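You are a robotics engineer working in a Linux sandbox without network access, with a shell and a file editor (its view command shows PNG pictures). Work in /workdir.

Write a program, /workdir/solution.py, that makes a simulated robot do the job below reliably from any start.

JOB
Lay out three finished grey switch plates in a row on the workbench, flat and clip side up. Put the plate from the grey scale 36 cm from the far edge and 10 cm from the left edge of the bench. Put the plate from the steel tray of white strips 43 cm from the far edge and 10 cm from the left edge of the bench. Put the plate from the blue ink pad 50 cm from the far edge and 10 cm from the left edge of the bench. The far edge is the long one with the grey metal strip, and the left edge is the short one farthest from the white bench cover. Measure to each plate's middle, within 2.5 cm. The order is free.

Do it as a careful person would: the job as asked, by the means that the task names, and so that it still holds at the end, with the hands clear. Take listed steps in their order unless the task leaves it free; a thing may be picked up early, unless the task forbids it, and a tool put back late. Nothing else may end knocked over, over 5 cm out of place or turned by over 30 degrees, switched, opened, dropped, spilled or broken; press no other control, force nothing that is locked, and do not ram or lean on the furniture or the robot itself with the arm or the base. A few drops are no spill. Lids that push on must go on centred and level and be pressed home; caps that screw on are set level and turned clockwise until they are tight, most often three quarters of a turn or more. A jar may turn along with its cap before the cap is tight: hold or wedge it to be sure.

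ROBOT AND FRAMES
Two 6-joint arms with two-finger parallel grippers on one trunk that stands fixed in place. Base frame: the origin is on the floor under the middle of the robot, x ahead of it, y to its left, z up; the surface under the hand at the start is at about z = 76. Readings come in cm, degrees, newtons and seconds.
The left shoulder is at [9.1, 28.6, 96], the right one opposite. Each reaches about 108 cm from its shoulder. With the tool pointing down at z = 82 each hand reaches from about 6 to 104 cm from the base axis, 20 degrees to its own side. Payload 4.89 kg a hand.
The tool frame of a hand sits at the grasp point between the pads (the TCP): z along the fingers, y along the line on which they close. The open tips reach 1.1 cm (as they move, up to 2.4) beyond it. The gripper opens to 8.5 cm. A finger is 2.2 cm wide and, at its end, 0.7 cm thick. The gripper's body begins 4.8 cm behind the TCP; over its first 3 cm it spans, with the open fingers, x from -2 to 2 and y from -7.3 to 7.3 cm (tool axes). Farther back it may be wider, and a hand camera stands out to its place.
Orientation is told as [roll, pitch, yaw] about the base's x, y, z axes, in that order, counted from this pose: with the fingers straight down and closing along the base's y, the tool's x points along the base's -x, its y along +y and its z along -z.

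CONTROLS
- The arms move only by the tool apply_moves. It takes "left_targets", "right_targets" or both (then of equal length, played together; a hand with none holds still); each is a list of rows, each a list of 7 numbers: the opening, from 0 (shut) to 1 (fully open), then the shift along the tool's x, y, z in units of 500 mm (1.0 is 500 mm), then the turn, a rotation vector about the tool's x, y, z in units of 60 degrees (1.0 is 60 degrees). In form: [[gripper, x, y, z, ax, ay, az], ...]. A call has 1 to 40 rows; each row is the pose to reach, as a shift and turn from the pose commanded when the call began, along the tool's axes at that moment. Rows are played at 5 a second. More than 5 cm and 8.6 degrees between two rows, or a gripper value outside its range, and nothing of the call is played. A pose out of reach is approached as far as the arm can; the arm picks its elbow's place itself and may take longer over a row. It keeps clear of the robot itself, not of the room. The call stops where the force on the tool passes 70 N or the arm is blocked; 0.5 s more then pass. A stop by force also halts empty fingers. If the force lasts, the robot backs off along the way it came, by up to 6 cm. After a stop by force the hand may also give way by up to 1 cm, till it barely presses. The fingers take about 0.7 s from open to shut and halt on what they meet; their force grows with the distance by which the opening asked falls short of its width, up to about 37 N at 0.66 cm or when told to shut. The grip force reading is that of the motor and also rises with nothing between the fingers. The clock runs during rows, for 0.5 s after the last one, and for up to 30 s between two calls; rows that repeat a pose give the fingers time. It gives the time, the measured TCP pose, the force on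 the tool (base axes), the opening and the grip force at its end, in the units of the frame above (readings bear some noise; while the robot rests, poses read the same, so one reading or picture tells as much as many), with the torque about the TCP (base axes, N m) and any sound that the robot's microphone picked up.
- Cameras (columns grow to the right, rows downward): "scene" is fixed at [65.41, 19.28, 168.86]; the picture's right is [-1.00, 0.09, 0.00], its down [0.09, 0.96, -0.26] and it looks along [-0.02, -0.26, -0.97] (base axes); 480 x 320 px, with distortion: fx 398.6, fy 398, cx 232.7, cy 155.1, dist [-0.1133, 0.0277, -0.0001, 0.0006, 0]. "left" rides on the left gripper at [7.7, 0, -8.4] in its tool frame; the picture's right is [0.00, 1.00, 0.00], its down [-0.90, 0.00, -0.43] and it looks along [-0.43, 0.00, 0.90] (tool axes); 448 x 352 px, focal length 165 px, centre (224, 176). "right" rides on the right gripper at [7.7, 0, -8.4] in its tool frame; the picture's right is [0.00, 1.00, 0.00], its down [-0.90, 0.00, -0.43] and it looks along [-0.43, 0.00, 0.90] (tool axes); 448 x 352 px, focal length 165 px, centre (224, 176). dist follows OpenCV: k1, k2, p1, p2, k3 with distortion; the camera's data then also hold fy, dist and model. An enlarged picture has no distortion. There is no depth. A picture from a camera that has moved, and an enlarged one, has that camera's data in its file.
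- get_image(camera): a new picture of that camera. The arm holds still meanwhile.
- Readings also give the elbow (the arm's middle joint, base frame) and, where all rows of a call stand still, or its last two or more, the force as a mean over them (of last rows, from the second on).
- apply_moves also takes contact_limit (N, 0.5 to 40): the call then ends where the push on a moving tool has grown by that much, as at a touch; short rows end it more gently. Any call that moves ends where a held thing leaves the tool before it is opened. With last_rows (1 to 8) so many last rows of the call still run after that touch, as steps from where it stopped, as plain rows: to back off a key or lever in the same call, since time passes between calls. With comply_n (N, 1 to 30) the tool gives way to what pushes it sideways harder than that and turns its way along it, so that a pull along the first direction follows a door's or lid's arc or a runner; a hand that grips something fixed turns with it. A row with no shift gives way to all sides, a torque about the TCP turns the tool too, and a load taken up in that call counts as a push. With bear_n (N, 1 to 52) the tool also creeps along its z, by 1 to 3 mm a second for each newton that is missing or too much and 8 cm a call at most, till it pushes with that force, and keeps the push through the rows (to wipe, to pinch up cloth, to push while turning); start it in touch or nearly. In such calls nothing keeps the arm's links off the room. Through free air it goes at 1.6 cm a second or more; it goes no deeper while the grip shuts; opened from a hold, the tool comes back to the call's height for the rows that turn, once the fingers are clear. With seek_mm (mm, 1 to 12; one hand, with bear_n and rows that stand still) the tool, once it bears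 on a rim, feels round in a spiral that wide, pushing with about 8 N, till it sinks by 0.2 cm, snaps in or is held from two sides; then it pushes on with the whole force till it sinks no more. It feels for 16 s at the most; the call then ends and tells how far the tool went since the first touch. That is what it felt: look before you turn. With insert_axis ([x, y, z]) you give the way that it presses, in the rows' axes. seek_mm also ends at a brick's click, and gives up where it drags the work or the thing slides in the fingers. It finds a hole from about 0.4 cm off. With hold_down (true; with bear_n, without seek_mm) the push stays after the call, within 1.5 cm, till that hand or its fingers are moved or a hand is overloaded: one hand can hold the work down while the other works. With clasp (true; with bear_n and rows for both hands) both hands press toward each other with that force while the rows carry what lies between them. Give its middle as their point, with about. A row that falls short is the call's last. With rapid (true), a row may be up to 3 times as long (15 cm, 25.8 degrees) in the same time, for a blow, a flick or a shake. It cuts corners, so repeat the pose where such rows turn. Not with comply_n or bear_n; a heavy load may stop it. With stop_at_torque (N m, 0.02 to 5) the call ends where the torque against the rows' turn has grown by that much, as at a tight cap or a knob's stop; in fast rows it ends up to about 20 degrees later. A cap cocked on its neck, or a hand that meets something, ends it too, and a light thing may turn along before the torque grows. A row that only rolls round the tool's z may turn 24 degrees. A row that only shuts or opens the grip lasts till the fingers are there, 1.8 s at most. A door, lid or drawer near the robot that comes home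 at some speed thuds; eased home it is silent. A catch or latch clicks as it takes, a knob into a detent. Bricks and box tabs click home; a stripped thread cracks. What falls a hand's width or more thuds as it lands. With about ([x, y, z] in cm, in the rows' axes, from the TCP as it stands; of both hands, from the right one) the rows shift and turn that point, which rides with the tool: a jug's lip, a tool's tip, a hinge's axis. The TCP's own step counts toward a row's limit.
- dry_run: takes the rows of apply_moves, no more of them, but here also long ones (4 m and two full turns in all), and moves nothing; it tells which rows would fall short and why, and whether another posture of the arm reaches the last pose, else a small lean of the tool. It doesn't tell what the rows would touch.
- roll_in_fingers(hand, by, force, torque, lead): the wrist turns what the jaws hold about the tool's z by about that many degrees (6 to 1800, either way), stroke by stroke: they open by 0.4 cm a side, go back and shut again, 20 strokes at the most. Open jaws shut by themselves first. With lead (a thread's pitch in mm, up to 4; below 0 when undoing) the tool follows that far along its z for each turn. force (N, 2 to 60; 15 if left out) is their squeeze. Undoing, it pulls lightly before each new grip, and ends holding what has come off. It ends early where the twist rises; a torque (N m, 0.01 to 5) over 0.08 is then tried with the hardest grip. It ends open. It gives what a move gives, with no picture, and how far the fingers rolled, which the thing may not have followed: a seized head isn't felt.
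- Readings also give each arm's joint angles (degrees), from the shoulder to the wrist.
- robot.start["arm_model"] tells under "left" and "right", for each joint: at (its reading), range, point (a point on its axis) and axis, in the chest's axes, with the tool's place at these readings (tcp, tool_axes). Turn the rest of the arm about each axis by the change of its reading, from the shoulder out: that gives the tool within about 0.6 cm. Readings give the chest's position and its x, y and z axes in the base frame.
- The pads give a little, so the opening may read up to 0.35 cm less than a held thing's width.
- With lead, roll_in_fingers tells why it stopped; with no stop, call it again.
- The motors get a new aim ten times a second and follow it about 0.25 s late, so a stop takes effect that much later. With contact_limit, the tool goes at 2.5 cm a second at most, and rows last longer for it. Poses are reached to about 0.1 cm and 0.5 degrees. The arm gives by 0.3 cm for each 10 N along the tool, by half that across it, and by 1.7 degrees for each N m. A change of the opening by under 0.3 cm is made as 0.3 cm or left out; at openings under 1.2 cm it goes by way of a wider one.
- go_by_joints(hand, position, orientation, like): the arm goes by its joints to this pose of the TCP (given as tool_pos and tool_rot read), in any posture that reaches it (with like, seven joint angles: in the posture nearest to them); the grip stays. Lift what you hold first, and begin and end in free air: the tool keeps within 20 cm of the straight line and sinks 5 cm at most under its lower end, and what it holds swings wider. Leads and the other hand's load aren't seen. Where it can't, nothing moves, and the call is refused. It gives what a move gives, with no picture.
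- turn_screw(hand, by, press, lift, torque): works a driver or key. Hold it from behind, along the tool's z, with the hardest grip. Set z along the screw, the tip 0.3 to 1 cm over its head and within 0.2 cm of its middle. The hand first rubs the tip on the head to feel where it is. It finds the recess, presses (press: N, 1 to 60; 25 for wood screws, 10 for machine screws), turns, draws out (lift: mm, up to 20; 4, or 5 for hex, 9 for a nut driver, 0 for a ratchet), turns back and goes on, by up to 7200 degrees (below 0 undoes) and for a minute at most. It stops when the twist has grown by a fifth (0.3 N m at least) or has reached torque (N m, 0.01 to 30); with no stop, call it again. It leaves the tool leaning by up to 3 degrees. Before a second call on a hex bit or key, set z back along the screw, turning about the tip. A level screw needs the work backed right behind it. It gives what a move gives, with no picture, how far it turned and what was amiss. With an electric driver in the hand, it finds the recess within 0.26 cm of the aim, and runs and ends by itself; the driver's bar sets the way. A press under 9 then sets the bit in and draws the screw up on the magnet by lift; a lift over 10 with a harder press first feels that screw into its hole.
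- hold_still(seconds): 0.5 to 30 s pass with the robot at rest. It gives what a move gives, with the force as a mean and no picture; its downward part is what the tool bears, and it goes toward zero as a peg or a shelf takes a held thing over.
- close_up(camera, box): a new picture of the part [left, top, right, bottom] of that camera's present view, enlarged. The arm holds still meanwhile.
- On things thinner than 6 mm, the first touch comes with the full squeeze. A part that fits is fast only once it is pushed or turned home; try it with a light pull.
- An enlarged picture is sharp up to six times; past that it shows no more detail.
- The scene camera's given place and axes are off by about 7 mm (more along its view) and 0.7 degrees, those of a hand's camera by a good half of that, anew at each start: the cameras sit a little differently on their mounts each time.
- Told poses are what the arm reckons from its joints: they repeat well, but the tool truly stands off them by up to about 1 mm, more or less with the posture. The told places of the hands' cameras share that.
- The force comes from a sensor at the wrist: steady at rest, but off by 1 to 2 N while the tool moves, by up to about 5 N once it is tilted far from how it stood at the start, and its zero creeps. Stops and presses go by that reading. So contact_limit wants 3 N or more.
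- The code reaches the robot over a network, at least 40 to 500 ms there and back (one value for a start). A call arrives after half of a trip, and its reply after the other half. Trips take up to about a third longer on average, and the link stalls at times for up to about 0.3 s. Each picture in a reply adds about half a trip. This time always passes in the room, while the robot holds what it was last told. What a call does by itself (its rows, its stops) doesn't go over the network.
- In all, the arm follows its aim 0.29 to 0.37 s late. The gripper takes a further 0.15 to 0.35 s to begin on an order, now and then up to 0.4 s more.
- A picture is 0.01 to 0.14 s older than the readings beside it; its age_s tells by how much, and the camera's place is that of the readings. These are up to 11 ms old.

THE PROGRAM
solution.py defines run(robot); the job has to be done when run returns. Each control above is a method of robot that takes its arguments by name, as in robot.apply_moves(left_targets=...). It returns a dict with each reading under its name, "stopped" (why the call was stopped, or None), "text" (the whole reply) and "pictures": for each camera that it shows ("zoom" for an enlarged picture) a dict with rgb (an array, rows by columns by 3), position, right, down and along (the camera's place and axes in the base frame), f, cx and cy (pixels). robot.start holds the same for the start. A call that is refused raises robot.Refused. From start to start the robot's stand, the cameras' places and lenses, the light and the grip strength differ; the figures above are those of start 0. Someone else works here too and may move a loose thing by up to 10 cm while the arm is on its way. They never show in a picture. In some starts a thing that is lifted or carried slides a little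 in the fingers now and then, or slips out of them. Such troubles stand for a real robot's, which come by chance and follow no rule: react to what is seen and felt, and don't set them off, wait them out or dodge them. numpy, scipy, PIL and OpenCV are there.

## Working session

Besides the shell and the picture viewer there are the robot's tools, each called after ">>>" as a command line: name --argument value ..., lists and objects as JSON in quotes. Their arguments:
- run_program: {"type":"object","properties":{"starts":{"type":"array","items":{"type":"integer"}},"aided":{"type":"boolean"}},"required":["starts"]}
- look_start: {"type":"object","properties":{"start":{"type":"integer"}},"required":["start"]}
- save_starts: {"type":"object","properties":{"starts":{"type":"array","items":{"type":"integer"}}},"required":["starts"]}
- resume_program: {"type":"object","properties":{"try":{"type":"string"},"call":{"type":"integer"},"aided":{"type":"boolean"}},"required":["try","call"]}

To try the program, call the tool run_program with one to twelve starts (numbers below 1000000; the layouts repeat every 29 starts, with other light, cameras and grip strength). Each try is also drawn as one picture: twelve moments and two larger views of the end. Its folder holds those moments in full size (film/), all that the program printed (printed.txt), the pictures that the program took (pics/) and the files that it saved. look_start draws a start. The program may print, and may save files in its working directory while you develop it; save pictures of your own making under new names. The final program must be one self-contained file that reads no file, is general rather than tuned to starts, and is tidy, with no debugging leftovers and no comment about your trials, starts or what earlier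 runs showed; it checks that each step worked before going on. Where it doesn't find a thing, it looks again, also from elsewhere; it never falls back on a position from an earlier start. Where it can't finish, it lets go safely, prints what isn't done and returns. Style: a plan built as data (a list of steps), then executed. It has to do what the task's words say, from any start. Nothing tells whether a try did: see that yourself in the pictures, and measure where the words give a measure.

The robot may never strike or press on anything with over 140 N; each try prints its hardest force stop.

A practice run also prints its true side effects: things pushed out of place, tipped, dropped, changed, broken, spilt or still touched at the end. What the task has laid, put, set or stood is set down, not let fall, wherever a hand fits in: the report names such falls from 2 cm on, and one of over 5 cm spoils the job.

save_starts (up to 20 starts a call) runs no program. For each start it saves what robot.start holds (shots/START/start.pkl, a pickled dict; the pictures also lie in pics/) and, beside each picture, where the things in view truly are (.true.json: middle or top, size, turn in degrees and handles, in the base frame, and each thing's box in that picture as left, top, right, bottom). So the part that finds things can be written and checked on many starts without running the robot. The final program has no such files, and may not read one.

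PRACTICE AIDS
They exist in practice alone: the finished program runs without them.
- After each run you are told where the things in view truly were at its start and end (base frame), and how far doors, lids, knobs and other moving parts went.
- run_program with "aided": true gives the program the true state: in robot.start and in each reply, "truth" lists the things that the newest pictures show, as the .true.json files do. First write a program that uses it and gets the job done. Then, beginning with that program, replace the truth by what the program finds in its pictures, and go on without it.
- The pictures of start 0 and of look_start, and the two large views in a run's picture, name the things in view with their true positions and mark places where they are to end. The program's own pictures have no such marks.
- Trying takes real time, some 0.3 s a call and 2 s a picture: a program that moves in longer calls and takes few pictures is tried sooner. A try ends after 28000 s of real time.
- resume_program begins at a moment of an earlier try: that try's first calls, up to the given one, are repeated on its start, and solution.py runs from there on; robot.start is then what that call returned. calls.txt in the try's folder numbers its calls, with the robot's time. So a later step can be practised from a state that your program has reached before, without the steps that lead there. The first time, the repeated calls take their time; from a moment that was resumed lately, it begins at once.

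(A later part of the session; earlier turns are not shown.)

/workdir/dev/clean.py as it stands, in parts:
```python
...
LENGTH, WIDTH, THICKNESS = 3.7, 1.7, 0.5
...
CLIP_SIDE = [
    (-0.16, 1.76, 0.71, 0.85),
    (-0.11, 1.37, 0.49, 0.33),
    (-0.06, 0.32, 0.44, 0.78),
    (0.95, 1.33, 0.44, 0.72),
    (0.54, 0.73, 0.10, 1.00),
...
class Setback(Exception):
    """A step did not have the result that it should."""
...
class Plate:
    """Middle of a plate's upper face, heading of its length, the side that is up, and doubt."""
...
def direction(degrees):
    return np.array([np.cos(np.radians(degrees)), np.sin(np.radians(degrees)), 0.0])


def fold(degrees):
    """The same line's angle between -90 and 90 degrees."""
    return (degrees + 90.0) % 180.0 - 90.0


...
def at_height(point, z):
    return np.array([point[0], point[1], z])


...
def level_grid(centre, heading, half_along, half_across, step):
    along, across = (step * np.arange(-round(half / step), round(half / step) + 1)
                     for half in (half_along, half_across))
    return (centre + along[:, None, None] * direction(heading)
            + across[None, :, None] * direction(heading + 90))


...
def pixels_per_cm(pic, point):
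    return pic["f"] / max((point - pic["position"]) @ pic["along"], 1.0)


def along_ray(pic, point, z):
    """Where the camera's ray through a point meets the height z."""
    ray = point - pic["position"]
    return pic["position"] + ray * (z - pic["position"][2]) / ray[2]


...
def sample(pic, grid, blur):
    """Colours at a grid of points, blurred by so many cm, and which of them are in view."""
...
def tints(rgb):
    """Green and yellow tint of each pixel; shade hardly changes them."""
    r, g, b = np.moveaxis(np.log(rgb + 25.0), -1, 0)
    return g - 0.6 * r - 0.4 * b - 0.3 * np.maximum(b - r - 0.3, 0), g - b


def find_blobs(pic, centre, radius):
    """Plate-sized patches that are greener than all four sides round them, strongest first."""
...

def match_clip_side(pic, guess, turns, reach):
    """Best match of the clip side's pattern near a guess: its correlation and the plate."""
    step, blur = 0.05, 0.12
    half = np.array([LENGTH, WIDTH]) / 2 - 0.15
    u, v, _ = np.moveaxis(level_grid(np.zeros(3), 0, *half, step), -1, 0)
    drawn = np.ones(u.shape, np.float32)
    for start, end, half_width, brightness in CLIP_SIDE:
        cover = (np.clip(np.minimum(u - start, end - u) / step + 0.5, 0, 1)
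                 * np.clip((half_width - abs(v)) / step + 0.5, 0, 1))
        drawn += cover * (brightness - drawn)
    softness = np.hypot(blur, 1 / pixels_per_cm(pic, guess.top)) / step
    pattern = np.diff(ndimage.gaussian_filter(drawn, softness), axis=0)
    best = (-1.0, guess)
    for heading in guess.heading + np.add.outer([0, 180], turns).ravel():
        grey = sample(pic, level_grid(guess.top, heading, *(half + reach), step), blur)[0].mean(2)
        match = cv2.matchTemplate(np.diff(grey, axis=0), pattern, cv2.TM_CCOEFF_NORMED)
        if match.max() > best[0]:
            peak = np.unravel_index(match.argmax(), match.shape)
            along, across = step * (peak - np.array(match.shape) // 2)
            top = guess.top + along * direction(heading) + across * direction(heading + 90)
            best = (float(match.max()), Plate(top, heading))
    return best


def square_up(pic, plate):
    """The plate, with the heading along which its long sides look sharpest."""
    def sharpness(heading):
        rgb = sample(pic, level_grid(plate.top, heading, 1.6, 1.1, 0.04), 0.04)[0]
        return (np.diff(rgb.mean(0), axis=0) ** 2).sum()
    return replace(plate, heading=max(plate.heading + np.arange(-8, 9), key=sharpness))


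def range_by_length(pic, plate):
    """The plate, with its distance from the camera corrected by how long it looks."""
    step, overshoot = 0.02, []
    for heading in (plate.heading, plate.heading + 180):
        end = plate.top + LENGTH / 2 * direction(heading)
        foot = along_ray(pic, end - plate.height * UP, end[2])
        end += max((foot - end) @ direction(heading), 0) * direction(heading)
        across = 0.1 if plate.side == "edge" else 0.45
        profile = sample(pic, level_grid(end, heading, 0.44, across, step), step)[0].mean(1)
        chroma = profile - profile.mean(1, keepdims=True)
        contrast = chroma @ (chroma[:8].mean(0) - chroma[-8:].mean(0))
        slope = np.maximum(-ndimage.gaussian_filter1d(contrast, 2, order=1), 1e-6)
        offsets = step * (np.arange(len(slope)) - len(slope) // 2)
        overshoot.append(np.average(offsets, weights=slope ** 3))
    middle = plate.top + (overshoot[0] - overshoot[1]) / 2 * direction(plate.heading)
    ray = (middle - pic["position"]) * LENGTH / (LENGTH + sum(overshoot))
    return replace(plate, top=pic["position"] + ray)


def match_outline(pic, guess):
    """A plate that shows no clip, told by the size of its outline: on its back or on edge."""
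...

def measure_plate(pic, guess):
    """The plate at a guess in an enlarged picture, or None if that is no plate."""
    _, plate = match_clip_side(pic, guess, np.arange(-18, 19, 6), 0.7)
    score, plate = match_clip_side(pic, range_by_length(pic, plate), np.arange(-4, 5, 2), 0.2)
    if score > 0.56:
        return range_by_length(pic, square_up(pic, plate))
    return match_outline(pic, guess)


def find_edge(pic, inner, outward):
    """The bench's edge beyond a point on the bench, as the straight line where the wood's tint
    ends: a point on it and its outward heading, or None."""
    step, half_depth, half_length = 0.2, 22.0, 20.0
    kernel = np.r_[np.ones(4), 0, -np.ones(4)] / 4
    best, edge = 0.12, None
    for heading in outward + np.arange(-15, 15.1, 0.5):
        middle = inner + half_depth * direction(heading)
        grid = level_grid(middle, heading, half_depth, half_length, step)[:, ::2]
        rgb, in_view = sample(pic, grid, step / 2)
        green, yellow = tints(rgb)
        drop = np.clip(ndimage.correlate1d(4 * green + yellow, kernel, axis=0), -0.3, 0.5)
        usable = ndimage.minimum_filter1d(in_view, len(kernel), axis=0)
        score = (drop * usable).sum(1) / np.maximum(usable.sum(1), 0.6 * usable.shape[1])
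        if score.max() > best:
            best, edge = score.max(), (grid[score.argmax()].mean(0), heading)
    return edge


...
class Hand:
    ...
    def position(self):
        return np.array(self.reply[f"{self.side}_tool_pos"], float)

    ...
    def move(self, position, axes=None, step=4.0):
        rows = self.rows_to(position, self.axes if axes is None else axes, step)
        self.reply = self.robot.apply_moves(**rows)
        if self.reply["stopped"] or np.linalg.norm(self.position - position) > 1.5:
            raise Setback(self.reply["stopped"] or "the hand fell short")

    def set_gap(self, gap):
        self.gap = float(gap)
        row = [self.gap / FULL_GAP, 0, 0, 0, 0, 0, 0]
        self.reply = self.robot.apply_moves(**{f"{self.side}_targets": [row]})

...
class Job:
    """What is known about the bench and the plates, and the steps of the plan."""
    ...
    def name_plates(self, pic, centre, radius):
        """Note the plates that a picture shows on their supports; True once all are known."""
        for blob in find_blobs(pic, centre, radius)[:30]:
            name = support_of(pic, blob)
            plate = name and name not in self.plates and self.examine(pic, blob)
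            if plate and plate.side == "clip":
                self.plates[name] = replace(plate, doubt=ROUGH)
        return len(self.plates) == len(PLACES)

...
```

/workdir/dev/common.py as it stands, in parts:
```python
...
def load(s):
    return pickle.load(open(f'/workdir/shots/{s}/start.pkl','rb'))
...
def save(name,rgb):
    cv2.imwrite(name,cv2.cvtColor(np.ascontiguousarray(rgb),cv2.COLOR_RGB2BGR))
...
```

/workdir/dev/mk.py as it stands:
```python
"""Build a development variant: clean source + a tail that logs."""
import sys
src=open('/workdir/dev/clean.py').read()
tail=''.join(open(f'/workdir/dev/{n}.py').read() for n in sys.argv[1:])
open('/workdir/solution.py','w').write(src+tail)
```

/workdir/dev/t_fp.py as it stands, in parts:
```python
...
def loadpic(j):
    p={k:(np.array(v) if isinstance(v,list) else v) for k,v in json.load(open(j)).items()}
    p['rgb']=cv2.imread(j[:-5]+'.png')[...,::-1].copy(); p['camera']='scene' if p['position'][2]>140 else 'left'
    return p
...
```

View /workdir/dev/a.png

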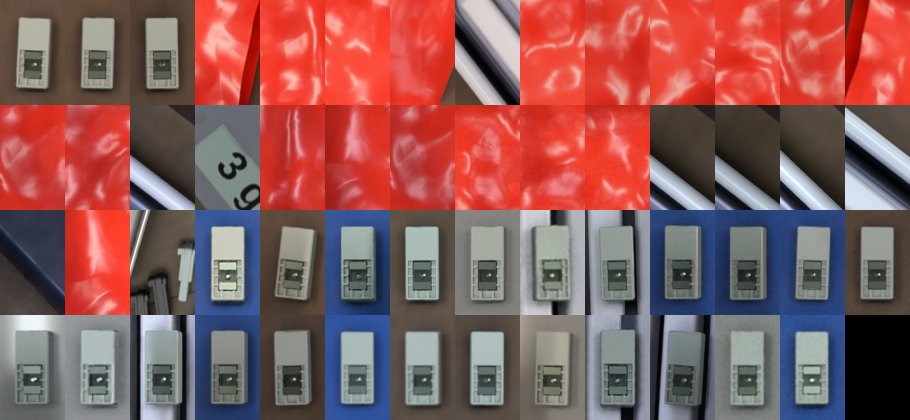

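```bash
cd /workdir/dev && cat > t_rng.py <<'E'
import pickle, numpy as np, re, collections
from t_fp import loadpic, V
from scipy import ndimage
from dataclasses import replace
from multiprocessing import Pool
np.set_printoptions(precision=2,suppress=True,linewidth=190)
def ranger(feat):
  def f(pic, plate):
    step, overshoot = 0.02, []
    for heading in (plate.heading, plate.heading + 180):
        end = plate.top + V.LENGTH / 2 * V.direction(heading)
        foot = V.along_ray(pic, end - plate.height * V.UP, end[2])
        end += max((foot - end) @ V.direction(heading), 0) * V.direction(heading)
        profile = V.sample(pic, V.level_grid(end, heading, 0.44, 0.45, step), step)[0].mean(1)
        chroma = feat(profile)
        contrast = chroma @ (chroma[:8].mean(0) - chroma[-8:].mean(0))
        slope = np.maximum(-ndimage.gaussian_filter1d(contrast, 2, order=1), 1e-6)
        offsets = step * (np.arange(len(slope)) - len(slope) // 2)
        overshoot.append(np.average(offsets, weights=slope ** 3))
    middle = plate.top + (overshoot[0] - overshoot[1]) / 2 * V.direction(plate.heading)
    ray = (middle - pic["position"]) * V.LENGTH / (V.LENGTH + sum(overshoot))
    return replace(plate, top=pic["position"] + ray)
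  return f
m=lambda p:p.mean(1,keepdims=True)
F={'chroma':lambda p:p-m(p),'l.05':lambda p:p-.95*m(p),'l.1':lambda p:p-.9*m(p),'l.2':lambda p:p-.8*m(p),'rgb':lambda p:p,'logc':lambda p:np.log(p+25)-m(np.log(p+25)),'green':lambda p:V.tints(p)[0][:,None]}
def one(r):
    p=loadpic(r[0]); top=r[3]
    if r[1]!='left' or top[1]<-14 or r[4]<0.01 or r[6]>0.06 or abs(p['right'][1])<0.99 or p['along'][0]<0.35: return None
    o=(-5 if re.search(r'start(1|4|7|10|13|16|19)/',r[0]) else 0); x=top[0]-o; oy=0 if int(re.search(r'start(\d+)',r[0])[1])%3==0 else -5; y=top[1]-oy
    sup,z=('scale',78.3) if x>85 else ('tray',78.1) if x<50 else ('ink',77.9) if y<3 else ('bench',76.5)
    g=V.Plate(V.along_ray(p,top,z),90.)
    _,pl=V.match_clip_side(p,g,np.arange(-6,7,3),0.3); pl=V.square_up(p,pl)
    if abs(V.fold(pl.heading-90))>5: return None
    far=p['position'][2]-z>22
    return r[0].split('/')[3],sup+('F' if far else 'N'),[ranger(f)(p,ranger(f)(p,pl)).top[2]-z for f in F.values()]
if __name__=='__main__':
    O=[o for o in Pool(2).map(one,pickle.load(open('fp.pkl','rb'))) if o]
    D=collections.defaultdict(lambda:collections.defaultdict(list))
    for n,s,v in O: D[n][s].append(v)
    E=collections.defaultdict(list)
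    for n,d in D.items():
        ref=np.mean([np.median(d[s],0) for s in ('scaleN','trayN','inkN')],0)
        for s in d: E[s]+=list(np.array(d[s])-ref)
    print(list(F))
    for s in sorted(E): A=np.array(E[s]); print(f'{s:7}',len(A),'mean',A.mean(0),'maxabs',abs(A).max(0))
E
python3 t_rng.py
```

```text
['chroma', 'l.05', 'l.1', 'l.2', 'rgb', 'logc', 'green']
benchF  32 mean [ 0.46  0.19 -0.08 -0.24 -0.25  0.46  0.54] maxabs [1.5  0.87 0.54 0.76 0.52 0.72 0.77]
benchN  29 mean [ 0.1   0.05 -0.06 -0.17 -0.18  0.14  0.13] maxabs [0.23 0.11 0.16 0.25 0.29 0.19 0.2 ]
inkF    19 mean [ 0.43  0.38  0.24 -0.18 -0.54  0.18  0.31] maxabs [0.93 0.89 1.12 1.7  2.53 0.56 0.61]
inkN    55 mean [ 0.09  0.08  0.03 -0.08 -0.16  0.09  0.12] maxabs [0.24 0.24 0.23 0.27 0.38 0.23 0.25]
scaleF  18 mean [-0.22 -0.38 -0.5  -0.63 -0.66  0.17  0.17] maxabs [1.96 2.24 2.29 2.54 2.76 0.62 0.66]
scaleN  13 mean [-0.04 -0.08 -0.16 -0.26 -0.27  0.01 -0.01] maxabs [0.1  0.15 0.28 0.33 0.38 0.09 0.11]
trayF   19 mean [-0.17 -0.23 -0.13 -0.05  0.44 -0.18 -0.09] maxabs [1.73 1.88 2.23 2.71 3.26 1.16 0.86]
trayN   14 mean [-0.05 -0.    0.13  0.34  0.45 -0.1  -0.1 ] maxabs [0.09 0.1  0.34 0.45 0.63 0.14 0.14]
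```

```bash
cd /workdir/dev && python3 - <<'E'
s=open('clean.py').read()
a="""        profile = sample(pic, level_grid(end, heading, 0.44, across, step), step)[0].mean(1)
        chroma = profile - profile.mean(1, keepdims=True)
"""
b="""        rgb = sample(pic, level_grid(end, heading, 0.44, across, step), step)[0]
        logs = np.log(rgb.mean(1) + 25.0)
        chroma = logs - logs.mean(1, keepdims=True)
"""
assert a in s; open('clean.py','w').write(s.replace(a,b))
E
cat > t_fp2.py <<'E'
import glob,pickle,numpy as np,cv2
from t_fp import loadpic,V
from scipy import ndimage
from multiprocessing import Pool
def feats(p,g):
    _,pl=V.match_clip_side(p,g,np.arange(-18,19,6),0.7)
    sc,pl=V.match_clip_side(p,V.range_by_length(p,pl),np.arange(-4,5,2),0.2)
    if sc<0.42: return None
    pl=V.range_by_length(p,V.square_up(p,pl))
    grid=V.level_grid(pl.top,pl.heading,2.6,1.6,0.05); rgb=V.sample(p,grid,0.08)[0]
    u,v=(grid-pl.top)@V.direction(pl.heading),(grid-pl.top)@V.direction(pl.heading+90)
    gr=V.tints(rgb)[0]; L=np.log(rgb+25)
    plain=(u<-0.4)&(u>-1.6)&(abs(v)<0.6); ins=(abs(u)<1.65)&(abs(v)<0.65)
    sides=[(abs(u-s*2.35)<0.2)&(abs(v)<0.7) for s in(-1,1)]+[(abs(v-s*1.4)<0.2)&(abs(u)<1.6) for s in(-1,1)]
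    d=sorted(gr[ins].mean()-gr[s].mean() for s in sides)
    return [sc,gr[plain].mean(),(L[...,0]-L[...,2])[plain].mean(),L.mean(2)[plain].std(),d[0],d[1],pl.top[2]],pl.top,V.sample(p,grid,0.02)[0].astype(np.uint8)
def one(a):
    j,top,true=a; p=loadpic(j); rng=np.random.default_rng(1); out=[]
    H,W=p['rgb'].shape[:2]
    c=V.along_ray(p,p['position']+p['along']+p['right']*(W/2-p['cx'])/p['f']+p['down']*(H/2-p['cy'])/p['f'],77.5)
    if true:
        g=V.find_blobs(dict(p,camera='scene'),c,1.5)[0]; f=feats(p,g); return [(j,True,f)]
    for k in range(10):
        f=feats(p,V.Plate(c+[*rng.uniform(-2,2,2),0],rng.uniform(0,180)))
        if f: out.append((j,False,f))
    return out
if __name__=='__main__':
    R=pickle.load(open('fp.pkl','rb'))
    T=[(r[0],r[3],True) for r in R if r[2]>0.57 and r[4]>0.01 and r[6]<0.06]
    S={t[0] for t in T}
    J=[(j,None,False) for j in sorted(glob.glob('/workdir/runs/010*/pics/*_zoom.json')) if j not in S]
    O=sum(Pool(2).map(one,T+J),[]); pickle.dump(O,open('fp2.pkl','wb'))
E
time python3 t_fp2.py; python3 - <<'E'
import pickle,numpy as np
from common import grid,save
np.set_printoptions(precision=3,suppress=True,linewidth=190)
O=pickle.load(open('fp2.pkl','rb'))
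T=np.array([f[0] for j,t,f in O if t and f]); print(len(T),sum(1 for j,t,f in O if t and not f)); print(np.percentile(T,[0,2,50,98,100],axis=0))
F=sorted([(f[0],f[2],j) for j,t,f in O if not t],key=lambda x:-x[0][0]); print(len(F))
G=[f for f in F if f[0][1]>-0.01 and f[0][0]>0.47]
for f in G[:28]: print(np.array(f[0]),f[2][18:])
save('a.png',grid([f[1] for f in G[:28]],14))
E
```

```text
286 0
[[ 0.594  0.015 -0.103  0.002  0.036  0.038 75.623]
 [ 0.649  0.023 -0.099  0.002  0.039  0.041 75.885]
 [ 0.814  0.042 -0.027  0.009  0.08   0.085 77.512]
 [ 0.918  0.063  0.094  0.048  0.21   0.214 78.974]
 [ 0.929  0.066  0.096  0.056  0.214  0.219 80.303]]
672
[ 0.7   -0.    -0.102  0.044 -0.001  0.005 78.605] start2/pics/125_zoom.json
[ 0.696 -0.001 -0.103  0.04   0.     0.001 79.411] start2/pics/128_zoom.json
[ 0.687 -0.009  0.153  0.025 -0.006 -0.006 77.642] start1/pics/119_zoom.json
[ 0.687 -0.001 -0.104  0.085  0.001  0.002 79.635] start2/pics/128_zoom.json
[ 0.66   0.002 -0.096  0.069  0.001  0.003 80.156] start2/pics/082_zoom.json
[ 0.652  0.002 -0.096  0.067  0.     0.003 80.624] start2/pics/082_zoom.json
[ 0.65   0.025  0.226  0.056 -0.012 -0.012 79.304] start2/pics/096_zoom.json
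[ 0.646  0.002  0.175  0.059 -0.011 -0.01  79.197] start1/pics/104_zoom.json
[ 0.621  0.    -0.1    0.126  0.003  0.004 81.495] start2/pics/082_zoom.json
[ 0.615  0.026  0.22   0.05  -0.008 -0.007 77.523] start2/pics/112_zoom.json
[ 0.613  0.034  0.258  0.062 -0.008  0.001 77.681] start2/pics/112_zoom.json
[ 0.613  0.017  0.212  0.03  -0.017 -0.005 71.687] start2/pics/096_zoom.json
[ 0.611  0.006  0.202  0.06  -0.008 -0.001 73.21 ] start1/pics/102_zoom.json
[ 0.608 -0.009  0.147  0.035 -0.015 -0.007 79.034] start1/pics/103_zoom.json
[ 0.607  0.009  0.208  0.042 -0.019 -0.007 75.253] start2/pics/096_zoom.json
[ 0.607  0.011  0.207  0.053 -0.01   0.002 75.353] start1/pics/102_zoom.json
[ 0.601 -0.001  0.142  0.046 -0.009 -0.001 78.008] start1/pics/101_zoom.json
[ 0.595  0.002  0.384  0.06  -0.011 -0.    76.216] start0/pics/100_zoom.json
[ 0.593 -0.01   0.22   0.144 -0.02  -0.011 76.355] start1/pics/103_zoom.json
[ 0.593 -0.006  0.064  0.405 -0.015 -0.002 70.029] start2/pics/082_zoom.json
[ 0.593  0.025  0.248  0.08  -0.005 -0.003 74.995] start2/pics/112_zoom.json
[ 0.591  0.002  0.191  0.07  -0.002  0.005 78.6  ] start1/pics/119_zoom.json
[ 0.59   0.001 -0.099  0.074 -0.009  0.005 77.5  ] start2/pics/080_zoom.json
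[ 0.59   0.001 -0.099  0.093 -0.009  0.005 77.5  ] start2/pics/080_zoom.json
[ 0.588  0.022 -0.022  0.024 -0.006  0.    77.469] start2/pics/112_zoom.json
[ 0.586  0.003  0.158  0.046 -0.007 -0.004 77.113] start1/pics/120_zoom.json
[ 0.584  0.041 -0.065  0.087  0.023  0.028 79.719] start1/pics/114_zoom.json
[ 0.584  0.01   0.209  0.053 -0.01   0.002 76.108] start1/pics/120_zoom.json
real	1m24.075s
user	2m6.440s
sys	0m25.818s
```

View /workdir/dev/a.png

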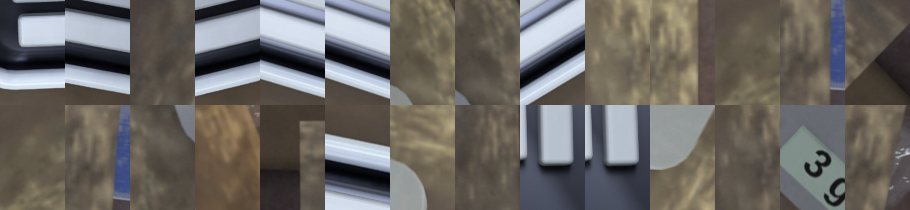

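```bash
cd /workdir/dev && python3 - <<'E'
import pickle,numpy as np
np.set_printoptions(precision=3,suppress=True,linewidth=190)
O=pickle.load(open('fp2.pkl','rb'))
F=sorted([(f[0],j) for j,t,f in O if not t and f[0][1]>0 and f[0][5]>0.012],key=lambda x:-x[0][0])
for f in F[:14]: print(np.array(f[0]),f[1][18:])
print('low true')
for f,j in sorted([(f[0],j) for j,t,f in O if t])[:8]: print(np.array(f),j[14:])
E
```

```text
[ 0.584  0.041 -0.065  0.087  0.023  0.028 79.719] start1/pics/114_zoom.json
[ 0.552  0.056 -0.061  0.062 -0.003  0.036 80.397] start1/pics/114_zoom.json
[ 0.547  0.001 -0.101  0.02  -0.009  0.014 79.006] start2/pics/081_zoom.json
[ 0.536  0.022 -0.049  0.278  0.002  0.029 73.555] start1/pics/116_zoom.json
[ 0.522  0.045  0.123  0.029  0.012  0.032 79.88 ] start0/pics/099_zoom.json
[ 0.513  0.002 -0.006  0.247  0.015  0.025 74.755] start1/pics/116_zoom.json
[ 0.498  0.038  0.123  0.072 -0.014  0.025 72.238] start0/pics/099_zoom.json
[ 0.471  0.063 -0.06   0.033  0.016  0.034 78.404] start1/pics/114_zoom.json
low true
[ 0.594  0.052 -0.013  0.021  0.079  0.091 76.214] 009_start18/pics/134_zoom.json
[ 0.627  0.052 -0.04   0.011  0.188  0.189 77.383] 009_start18/pics/032_zoom.json
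[ 0.641  0.039 -0.083  0.011  0.043  0.046 77.862] 010_start1/pics/113_zoom.json
[ 0.641  0.034  0.081  0.031  0.156  0.157 77.031] 010_start0/pics/032_zoom.json
[ 0.643  0.031  0.004  0.007  0.177  0.178 77.93 ] 009_start19/pics/033_zoom.json
[ 0.645  0.05  -0.018  0.021  0.077  0.084 76.237] 009_start18/pics/112_zoom.json
[ 0.65   0.04  -0.089  0.003  0.07   0.072 77.712] 010_start1/pics/132_zoom.json
[ 0.65   0.053 -0.077  0.006  0.208  0.208 77.497] 009_start9/pics/034_zoom.json
```

```bash
cd /workdir/dev && python3 - <<'E'
import pickle,numpy as np,cv2
import clean as V
from scipy import ndimage
np.set_printoptions(precision=3,suppress=True,linewidth=190)
O=pickle.load(open('fp2.pkl','rb'))
step=0.05
u,v,_=np.moveaxis(V.level_grid(np.zeros(3),0,1.7,0.7,step),-1,0)
drawn=np.ones(u.shape,np.float32)
for a,b,w,br in V.CLIP_SIDE:
    drawn+=np.clip(np.minimum(u-a,b-u)/step+0.5,0,1)*np.clip((w-abs(v))/step+0.5,0,1)*(br-drawn)
pat=ndimage.gaussian_filter(drawn,0.125/step)
def ncc(th):
    g=cv2.GaussianBlur(th.astype('f4').mean(2),(0,0),0.12/step)[14:-14,14:-14]
    m=cv2.matchTemplate(g,pat,cv2.TM_CCOEFF_NORMED)
    m2=cv2.matchTemplate(np.diff(g,axis=1),np.diff(pat,axis=1),cv2.TM_CCOEFF_NORMED)
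    i=np.unravel_index(m.argmax(),m.shape)
    return m.max(),m2[i]
T=np.array([[*ncc(f[2]),f[0][0]] for j,t,f in O if t]); print(np.percentile(T,[0,1,5,50],axis=0), np.percentile(T.mean(1),[0,1,5,50]))
F=sorted([([*ncc(f[2]),f[0][0],f[0][1],f[0][5]],j) for j,t,f in O if not t],key=lambda x:-sum(x[0][:3]))
for f in F[:8]: print(np.array(f[0]),round(np.mean(f[0][:3]),2),f[1][18:])
print()
for f in [f for f in F if f[0][3]>0 and f[0][4]>0.012][:8]: print(np.array(f[0]),round(np.mean(f[0][:3]),2),f[1][18:])
E
```

```text
[[0.88  0.429 0.594]
 [0.899 0.469 0.641]
 [0.928 0.586 0.662]
 [0.962 0.792 0.814]] [0.689 0.736 0.759 0.847]
[ 0.88   0.443  0.627 -0.032 -0.032] 0.65 start1/pics/104_zoom.json
[ 0.88   0.433  0.61  -0.028 -0.027] 0.64 start1/pics/104_zoom.json
[ 0.875  0.601  0.445 -0.052 -0.002] 0.64 start0/pics/092_zoom.json
[ 0.868  0.428  0.62  -0.577 -0.091] 0.64 start0/pics/067_zoom.json
[ 0.84   0.432  0.643 -0.571 -0.09 ] 0.64 start0/pics/067_zoom.json
[ 0.75   0.506  0.588 -0.514 -0.129] 0.61 start0/pics/067_zoom.json
[ 0.657  0.671  0.506  0.022 -0.005] 0.61 start1/pics/114_zoom.json
[ 0.802  0.455  0.574 -0.484 -0.122] 0.61 start0/pics/111_zoom.json

[0.685 0.432 0.471 0.063 0.034] 0.53 start1/pics/114_zoom.json
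[0.448 0.529 0.584 0.041 0.028] 0.52 start1/pics/114_zoom.json
[0.732 0.294 0.498 0.038 0.025] 0.51 start0/pics/099_zoom.json
[0.836 0.037 0.547 0.001 0.014] 0.47 start2/pics/081_zoom.json
[0.771 0.028 0.522 0.045 0.032] 0.44 start0/pics/099_zoom.json
[ 0.773 -0.051  0.552  0.056  0.036] 0.42 start1/pics/114_zoom.json
[0.623 0.02  0.536 0.022 0.029] 0.39 start1/pics/116_zoom.json
[0.557 0.023 0.513 0.002 0.025] 0.36 start1/pics/116_zoom.json
```

```bash
cd /workdir/dev && python3 - <<'E'
s=open('clean.py').read()
def rep(a,b):
    global s
    assert s.count(a)==1,(s.count(a),a); s=s.replace(a,b)
def between(a,b,new):
    global s
    i=s.index(a); j=s.index(b,i); s=s[:i]+new+s[j:]
between("def match_clip_side(","def square_up(",'''def match_clip_side(pic, guess, turns, reach):
    """The plate near a guess whose brightness steps fit those of the clip side best, and how
    well its whole face correlates with the clip side there."""
    step, blur = 0.05, 0.12
    half = np.array([LENGTH, WIDTH]) / 2 - 0.15
    u, v, _ = np.moveaxis(level_grid(np.zeros(3), 0, *half, step), -1, 0)
    drawn = np.ones(u.shape, np.float32)
    for start, end, half_width, brightness in CLIP_SIDE:
        cover = (np.clip(np.minimum(u - start, end - u) / step + 0.5, 0, 1)
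                 * np.clip((half_width - abs(v)) / step + 0.5, 0, 1))
        drawn += cover * (brightness - drawn)
    drawn = ndimage.gaussian_filter(drawn, np.hypot(blur, 1 / pixels_per_cm(pic, guess.top)) / step)
    matches = []
    for heading in guess.heading + np.add.outer([0, 180], turns).ravel():
        grey = sample(pic, level_grid(guess.top, heading, *(half + reach), step), blur)[0].mean(2)
        fit = cv2.matchTemplate(np.diff(grey, axis=0), np.diff(drawn, axis=0), cv2.TM_CCOEFF_NORMED)
        matches.append((fit, grey, heading))
    fit, grey, heading = max(matches, key=lambda match: match[0].max())
    along, across = step * (np.unravel_index(fit.argmax(), fit.shape) - np.array(fit.shape) // 2)
    top = guess.top + along * direction(heading) + across * direction(heading + 90)
    return Plate(top, heading), cv2.matchTemplate(grey, drawn, cv2.TM_CCOEFF_NORMED).max()


''')
between("def measure_plate(","def find_edge(",'''def has_plate_tint(pic, plate):
    """Whether a plate's plain half is grey, and greener than what lies round the plate."""
    green = tints(sample(pic, level_grid(plate.top, plate.heading, 2.6, 1.6, 0.1), 0.08)[0])[0]
    inside = np.median(green[10:22, 14:19])
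    outside = np.median(np.r_[green[0], green[-1], green[:, 0], green[:, -1]])
    return inside > max(outside + 0.02, -0.04)


def measure_plate(pic, guess):
    """The plate at a guess in an enlarged picture, or None if that is no plate."""
    plate, _ = match_clip_side(pic, guess, np.arange(-18, 19, 6), 0.7)
    plate, likeness = match_clip_side(pic, range_by_length(pic, plate), np.arange(-4, 5, 2), 0.2)
    if likeness > 0.8:
        plate = range_by_length(pic, square_up(pic, plate))
    else:
        plate = match_outline(pic, guess)
    return plate if plate and has_plate_tint(pic, plate) else None


''')
rep("for blob in find_blobs(pic, centre, radius)[:30]:","for blob in find_blobs(pic, centre, radius):")
open('clean.py','w').write(s)
E
cat > t_fp3.py <<'E'
import glob,pickle,numpy as np,cv2,collections
from t_fp import loadpic,V
from multiprocessing import Pool
def one(a):
    j,true=a; p=loadpic(j); rng=np.random.default_rng(2); out=[]
    H,W=p['rgb'].shape[:2]
    c=V.along_ray(p,p['position']+p['along']+p['right']*(W/2-p['cx'])/p['f']+p['down']*(H/2-p['cy'])/p['f'],77.5)
    G=V.find_blobs(dict(p,camera='scene'),c,1.5)[:1]
    if not true: G+=[V.Plate(c+[*rng.uniform(-2,2,2),0],rng.uniform(0,180)) for k in range(8)]
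    for g in G:
        f=V.measure_plate(p,g); out.append((j,true,f and f.side,f and f.top.round(1)))
    return out
if __name__=='__main__':
    R=pickle.load(open('fp.pkl','rb'))
    T=[(r[0],True) for r in R if r[2]>0.57 and r[4]>0.01 and r[6]<0.06]
    S={t[0] for t in T}
    J=[(j,False) for j in sorted(glob.glob('/workdir/runs/010*/pics/*_zoom.json')) if j not in S]
    O=sum(Pool(2).map(one,T+J),[])
    print(collections.Counter((t,s) for j,t,s,_ in O))
    for o in O:
        if (o[1] and o[2]!='clip') or (not o[1] and o[2]): print(o)
    for j in sorted(glob.glob('/workdir/runs/007_start16/pics/*_zoom.json')): 
        o=one((j,True)); print(j[-13:-10],o and (o[0][2], None if o[0][3] is None else float(o[0][3][2])),end='; ')
E
time python3 t_fp3.py
```

```text
Counter({(False, None): 849, (True, 'clip'): 286, (False, 'clip'): 10, (False, 'back'): 8, (False, 'edge'): 1})
('/workdir/runs/010_start0/pics/083_zoom.json', False, 'back', array([34.8, 11.6, 77.4]))
('/workdir/runs/010_start0/pics/083_zoom.json', False, 'back', array([34. , 11.9, 74.3]))
('/workdir/runs/010_start0/pics/084_zoom.json', False, 'clip', array([34.5, 13. , 77.5]))
('/workdir/runs/010_start0/pics/084_zoom.json', False, 'back', array([35.2, 11.4, 78.9]))
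('/workdir/runs/010_start0/pics/100_zoom.json', False, 'clip', array([108.8,  16.4,  76.7]))
('/workdir/runs/010_start0/pics/100_zoom.json', False, 'clip', array([109.3,  17.1,  76.1]))
('/workdir/runs/010_start0/pics/100_zoom.json', False, 'clip', array([102.9,  16.1,  80.9]))
('/workdir/runs/010_start0/pics/134_zoom.json', False, 'back', array([35.1, -7. , 78.5]))
('/workdir/runs/010_start0/pics/134_zoom.json', False, 'back', array([34.5, -6.7, 76.4]))
('/workdir/runs/010_start1/pics/085_zoom.json', False, 'clip', array([44.3,  8.5, 77.5]))
('/workdir/runs/010_start1/pics/085_zoom.json', False, 'clip', array([43.7,  8.7, 78.9]))
('/workdir/runs/010_start1/pics/104_zoom.json', False, 'clip', array([105.2,  15.8,  75.9]))
('/workdir/runs/010_start2/pics/080_zoom.json', False, 'back', array([35.2,  6.8, 77.8]))
('/workdir/runs/010_start2/pics/081_zoom.json', False, 'clip', array([34.9,  8.2, 77.5]))
('/workdir/runs/010_start2/pics/081_zoom.json', False, 'edge', array([35.6,  6.8, 79.9]))
('/workdir/runs/010_start2/pics/096_zoom.json', False, 'clip', array([110.5,  15.5,  75. ]))
('/workdir/runs/010_start2/pics/110_zoom.json', False, 'clip', array([ 92.3, -25.5,  81.1]))
('/workdir/runs/010_start2/pics/123_zoom.json', False, 'back', array([ 35. , -11.6,  76.9]))
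('/workdir/runs/010_start2/pics/127_zoom.json', False, 'back', array([ 49.5, -11.6,  75.3]))
005 ('clip', 77.6); 008 ('clip', 77.6); 012 ('clip', 78.1); 015 ('clip', 77.6); 030 ('clip', 76.5); 033 ('clip', 76.3); 037 ('clip', 76.2); 040 ('clip', 76.8); 049 []; 054 []; 061 ('back', 76.5); 064 ('back', 76.3); 068 ('back', 76.2); 071 ('back', 76.6); 080 []; 085 []; 092 ('edge', 77.6); 095 ('edge', 76.6); 099 ('edge', 77.3); 102 ('edge', 77.8); 111 []; 115 []; 122 ('clip', 76.5); 126 ('clip', 76.3); 129 ('back', 76.2); 133 ('clip', 76.8); 141 []; 146 []; 152 ('edge', 77.6); 155 ('edge', 76.6); 159 ('edge', 77.3); 162 ('edge', 77.8); 
real	1m17.:00s
user	1m53.985s
sys	0m30.882s
```

```bash
cd /workdir/dev && cat > t_x.py <<'E'
import glob,pickle,numpy as np,cv2,collections
from t_fp import loadpic,V
from common import grid,save
np.set_printoptions(precision=3,suppress=True,linewidth=190)
O=pickle.load(open('fp2.pkl','rb'))
D=collections.defaultdict(list)
for j,t,f in O:
    if t and loadpic(j)['camera']=='left': D[j.split('/')[3]].append(f[0][1:3])
for k,v in D.items(): v=np.array(v); print(k,len(v),v.min(0),np.median(v,0),v.max(0))
ims=[]
for j in ['010_start0/pics/083','010_start0/pics/084','010_start0/pics/100','010_start0/pics/134','010_start1/pics/085','010_start1/pics/104','010_start2/pics/080','010_start2/pics/081','010_start2/pics/096','010_start2/pics/110','010_start2/pics/123','007_start16/pics/129']:
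    p=loadpic('/workdir/runs/'+j+'_zoom.json'); rng=np.random.default_rng(2); H,W=p['rgb'].shape[:2]
    c=V.along_ray(p,p['position']+p['along']+p['right']*(W/2-p['cx'])/p['f']+p['down']*(H/2-p['cy'])/p['f'],77.5)
    G=V.find_blobs(dict(p,camera='scene'),c,1.5)[:1]; nb=len(G)
    if '129' not in j: G+=[V.Plate(c+[*rng.uniform(-2,2,2),0],rng.uniform(0,180)) for k in range(8)]
    for i,g in enumerate(G):
        f=V.measure_plate(p,g)
        if f:
            rgb=V.sample(p,V.level_grid(f.top,f.heading,2.6,1.6,0.1),0.08)[0]; gr=V.tints(rgb)[0]; L=np.log(rgb+25)
            a,_=V.match_clip_side(p,g,np.arange(-18,19,6),0.7); b,l=V.match_clip_side(p,V.range_by_length(p,a),np.arange(-4,5,2),0.2)
            print(j,i<nb,f.side,np.array([np.median(gr[10:22,14:19]),np.median((L[...,0]-L[...,2])[10:22,14:19]),_,l]),g.heading,b.heading)
            ims.append(V.sample(p,V.level_grid(f.top,f.heading,2.6,1.6,0.04),0.02)[0].astype(np.uint8))
save('a.png',grid(ims,10))
E
python3 t_x.py
```

```text
008_start0 18 [0.022 0.076] [0.028 0.088] [0.035 0.096]
008_start2 17 [ 0.049 -0.059] [ 0.058 -0.047] [ 0.065 -0.031]
009_start10 18 [0.032 0.015] [0.038 0.024] [0.044 0.032]
009_start12 18 [ 0.047 -0.03 ] [ 0.053 -0.02 ] [ 0.058 -0.013]
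009_start18 18 [ 0.043 -0.041] [ 0.047 -0.03 ] [0.052 0.015]
009_start19 18 [0.023 0.   ] [0.026 0.008] [0.033 0.018]
009_start20 17 [ 0.041 -0.062] [ 0.047 -0.05 ] [ 0.053 -0.038]
009_start5 19 [ 0.032 -0.103] [ 0.041 -0.085] [ 0.048 -0.056]
009_start8 22 [0.029 0.003] [0.034 0.022] [0.038 0.033]
009_start9 25 [ 0.041 -0.08 ] [ 0.047 -0.074] [ 0.053 -0.054]
010_start0 17 [0.022 0.073] [0.028 0.086] [0.034 0.096]
010_start1 18 [ 0.03 -0.1 ] [ 0.036 -0.09 ] [ 0.042 -0.07 ]
010_start2 17 [ 0.049 -0.059] [ 0.058 -0.046] [ 0.065 -0.03 ]
010_start0/pics/083 False back [-0.029  0.03   0.674  0.768] 27.0112073949605 49.0112073949605
010_start0/pics/083 False back [-0.03   0.03   0.06  -0.035] 76.101241188623 278.101241188623
010_start0/pics/084 False clip [-0.032  0.031  0.821  0.823] 122.95166801573255 100.95166801573255
010_start0/pics/084 False back [-0.03   0.029  0.787  0.77 ] 139.6015096450841 117.60150964508409
010_start0/pics/100 False clip [0.005 0.384 0.773 0.838] 27.0112073949605 5.0112073949605005
010_start0/pics/100 False clip [-0.001  0.398  0.747  0.805] 122.95166801573255 306.95166801573254
010_start0/pics/100 False clip [0.011 0.398 0.816 0.827] 139.6015096450841 137.6015096450841
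010_start0/pics/134 False back [-0.029  0.026  0.765  0.076] 122.95166801573255 280.95166801573254
010_start0/pics/134 False back [-0.029  0.026  0.432  0.021] 139.6015096450841 301.6015096450841
010_start1/pics/085 False clip [-0.023 -0.135  0.74   0.826] 76.101241188623 90.101241188623
010_start1/pics/085 False clip [-0.024 -0.135  0.822  0.821] 122.95166801573255 104.95166801573255
010_start1/pics/104 False clip [0.012 0.184 0.753 0.801] 27.0112073949605 37.0112073949605
010_start2/pics/080 False back [ 0.001 -0.1    0.502  0.684] 27.0112073949605 49.0112073949605
010_start2/pics/081 False clip [ 0.    -0.101  0.805  0.839] 122.95166801573255 100.95166801573255
010_start2/pics/081 False edge [ 0.001 -0.1    0.787  0.765] 139.6015096450841 135.6015096450841
010_start2/pics/096 False clip [0.037 0.234 0.772 0.822] 27.0112073949605 31.0112073949605
010_start2/pics/110 False clip [0.013 0.049 0.802 0.808] 76.101241188623 56.10124118862301
010_start2/pics/123 False back [-0.    -0.104  0.504  0.172] 122.95166801573255 280.95166801573254
007_start16/pics/129 True back [ 0.029 -0.027  0.554  0.781] 90.0 88.0
```

View /workdir/dev/a.png

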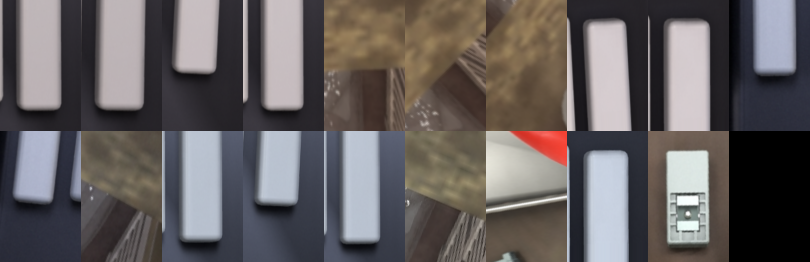

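```bash
cd /workdir/dev && python3 - <<'E'
s=open('clean.py').read()
def rep(a,b):
    global s
    assert s.count(a)==1,(s.count(a),a); s=s.replace(a,b)
def between(a,b,new):
    global s
    i=s.index(a); j=s.index(b,i); s=s[:i]+new+s[j:]
between("def has_plate_tint(","def find_edge(",'''def has_plate_tint(pic, plate):
    """Whether a plate's face is grey, and greener than all four sides round it."""
    green = tints(sample(pic, level_grid(plate.top, plate.heading, 2.6, 1.6, 0.1), 0.08)[0])[0]
    inside = np.percentile(green[10:-10, 14:-14], 70)
    sides = green[:3, 9:-9], green[-3:, 9:-9], green[10:-10, :3], green[10:-10, -3:]
    return inside > max(-0.04, *(side.mean() + 0.018 for side in sides))


def roughness(pic, plate):
    """How much fine pattern a flat plate's face shows; the back is smooth."""
    rgb = sample(pic, level_grid(plate.top, plate.heading, 1.5, 0.55, 0.05), 0.05)[0]
    grey = np.log(rgb.mean(2) + 25.0)
    return (grey - cv2.GaussianBlur(grey, (0, 0), 4)).std()


def measure_plate(pic, guess):
    """The plate at a guess in an enlarged picture, or None if that is no plate."""
    plate, _ = match_clip_side(pic, guess, np.arange(-18, 19, 6), 0.7)
    plate, likeness = match_clip_side(pic, range_by_length(pic, plate), np.arange(-4, 5, 2), 0.2)
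    if likeness > 0.8:
        plate = range_by_length(pic, square_up(pic, plate))
    else:
        plate = match_outline(pic, guess)
        if plate and plate.side == "back" and roughness(pic, plate) > 0.03:
            plate.side = "clip"     # a glint on the clip hides its usual pattern
    return plate if plate and has_plate_tint(pic, plate) else None


''')
open('clean.py','w').write(s)
E
python3 t_fp3.py; echo; cat > t_r.py <<'E'
import glob,pickle,numpy as np,collections
from t_fp import loadpic,V
np.set_printoptions(precision=3,suppress=True,linewidth=190)
D=collections.defaultdict(list); miss=collections.Counter()
R=pickle.load(open('fp.pkl','rb'))
J=[r[0] for r in R if r[2]>0.57 and r[4]>0.01 and r[6]<0.06][::2]+sorted(glob.glob('/workdir/runs/007_start16/pics/*_zoom.json')+glob.glob('/workdir/runs/009_start9/pics/*_zoom.json'))
for j in J:
    p=loadpic(j); H,W=p['rgb'].shape[:2]
    c=V.along_ray(p,p['position']+p['along']+p['right']*(W/2-p['cx'])/p['f']+p['down']*(H/2-p['cy'])/p['f'],77.5)
    G=V.find_blobs(dict(p,camera='scene'),c,1.5)[:1]
    f=G and V.measure_plate(p,G[0])
    if f:
        D[f.side,p['camera']].append(V.roughness(p,f))
        if f.side=='clip':
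            o=V.match_outline(p,G[0]); miss[p['camera'],round(float(f.top[0]),-1)>85 and 'scale' or f.top[0]<50 and 'tray' or 'other',o and o.side]+=1
for k,v in D.items(): print(k,len(v),np.percentile(v,[0,50,100]))
print(miss)
E
python3 t_r.py
```

```text
Counter({(False, None): 867, (True, 'clip'): 286, (False, 'clip'): 1})
('/workdir/runs/010_start1/pics/092_zoom.json', False, 'clip', array([62.7, -1. , 78.5]))
005 ('clip', 77.6); 008 ('clip', 77.6); 012 ('clip', 78.1); 015 ('clip', 77.6); 030 ('clip', 76.5); 033 ('clip', 76.3); 037 ('clip', 76.2); 040 ('clip', 76.8); 049 []; 054 []; 061 ('back', 76.5); 064 ('back', 76.3); 068 ('back', 76.2); 071 ('back', 76.6); 080 []; 085 []; 092 ('edge', 77.6); 095 ('edge', 76.6); 099 ('edge', 77.3); 102 ('edge', 77.8); 111 []; 115 []; 122 ('clip', 76.5); 126 ('clip', 76.3); 129 ('clip', 76.2); 133 ('clip', 76.8); 141 []; 146 []; 152 ('edge', 77.6); 155 ('edge', 76.6); 159 ('edge', 77.3); 162 ('edge', 77.8); 
('clip', 'scene') 24 [0.114 0.129 0.154]
('clip', 'left') 159 [0.094 0.123 0.192]
('back', 'left') 7 [0.002 0.004 0.015]
('edge', 'left') 8 [0.146 0.186 0.216]
Counter({('left', 'other', 'back'): 123, ('left', 'tray', 'back'): 19, ('left', 'scale', 'back'): 17, ('scene', 'tray', 'back'): 9, ('scene', 'other', 'back'): 8, ('scene', 'scale', 'back'): 7})
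```

```bash
cd /workdir && sed -i 's/roughness(pic, plate) > 0.03:/roughness(pic, plate) > 0.05:/' dev/clean.py && cat > dev/drops.py <<'E'


_carry=Job.carry; _transfer=Job.transfer; _S={}
def _t(self,name,plate,misses):
    _S['name']=name; _S['top']=plate.top.copy(); return _transfer(self,name,plate,misses)
def _c(self,middle,target,axes):
    name=_S['name']
    if name in _S or not self.hand.holding: return _carry(self,middle,target,axes)
    _S[name]=1
    rng=_S.setdefault('rng',np.random.default_rng(int(abs(self.robot.start['left_tool_pos'][0])*100)+SEED))
    d={'scale':[rng.uniform(-10.2,-8.4),2.5,0],'tray':[rng.uniform(8.6,10.4),3.7,0],'ink pad':[-2.5,rng.uniform(4.5,6.5),0]}[name]
    h=self.hand; ax=Rotation.from_euler('z',rng.choice([0,0,20,-35]),degrees=True).as_matrix()@h.axes
    h.move(at_height(_S['top']+d-ax@middle,h.position[2]),ax,step=2.5)
    h.set_gap(5.5); print('DROP',name,np.round(d,1))
    raise Setback('forced')
Job.carry=_c; Job.transfer=_t
SEED=0
E
python3 dev/mk.py drops trace && python3 -c "import solution"
```

```text
(no output)
```

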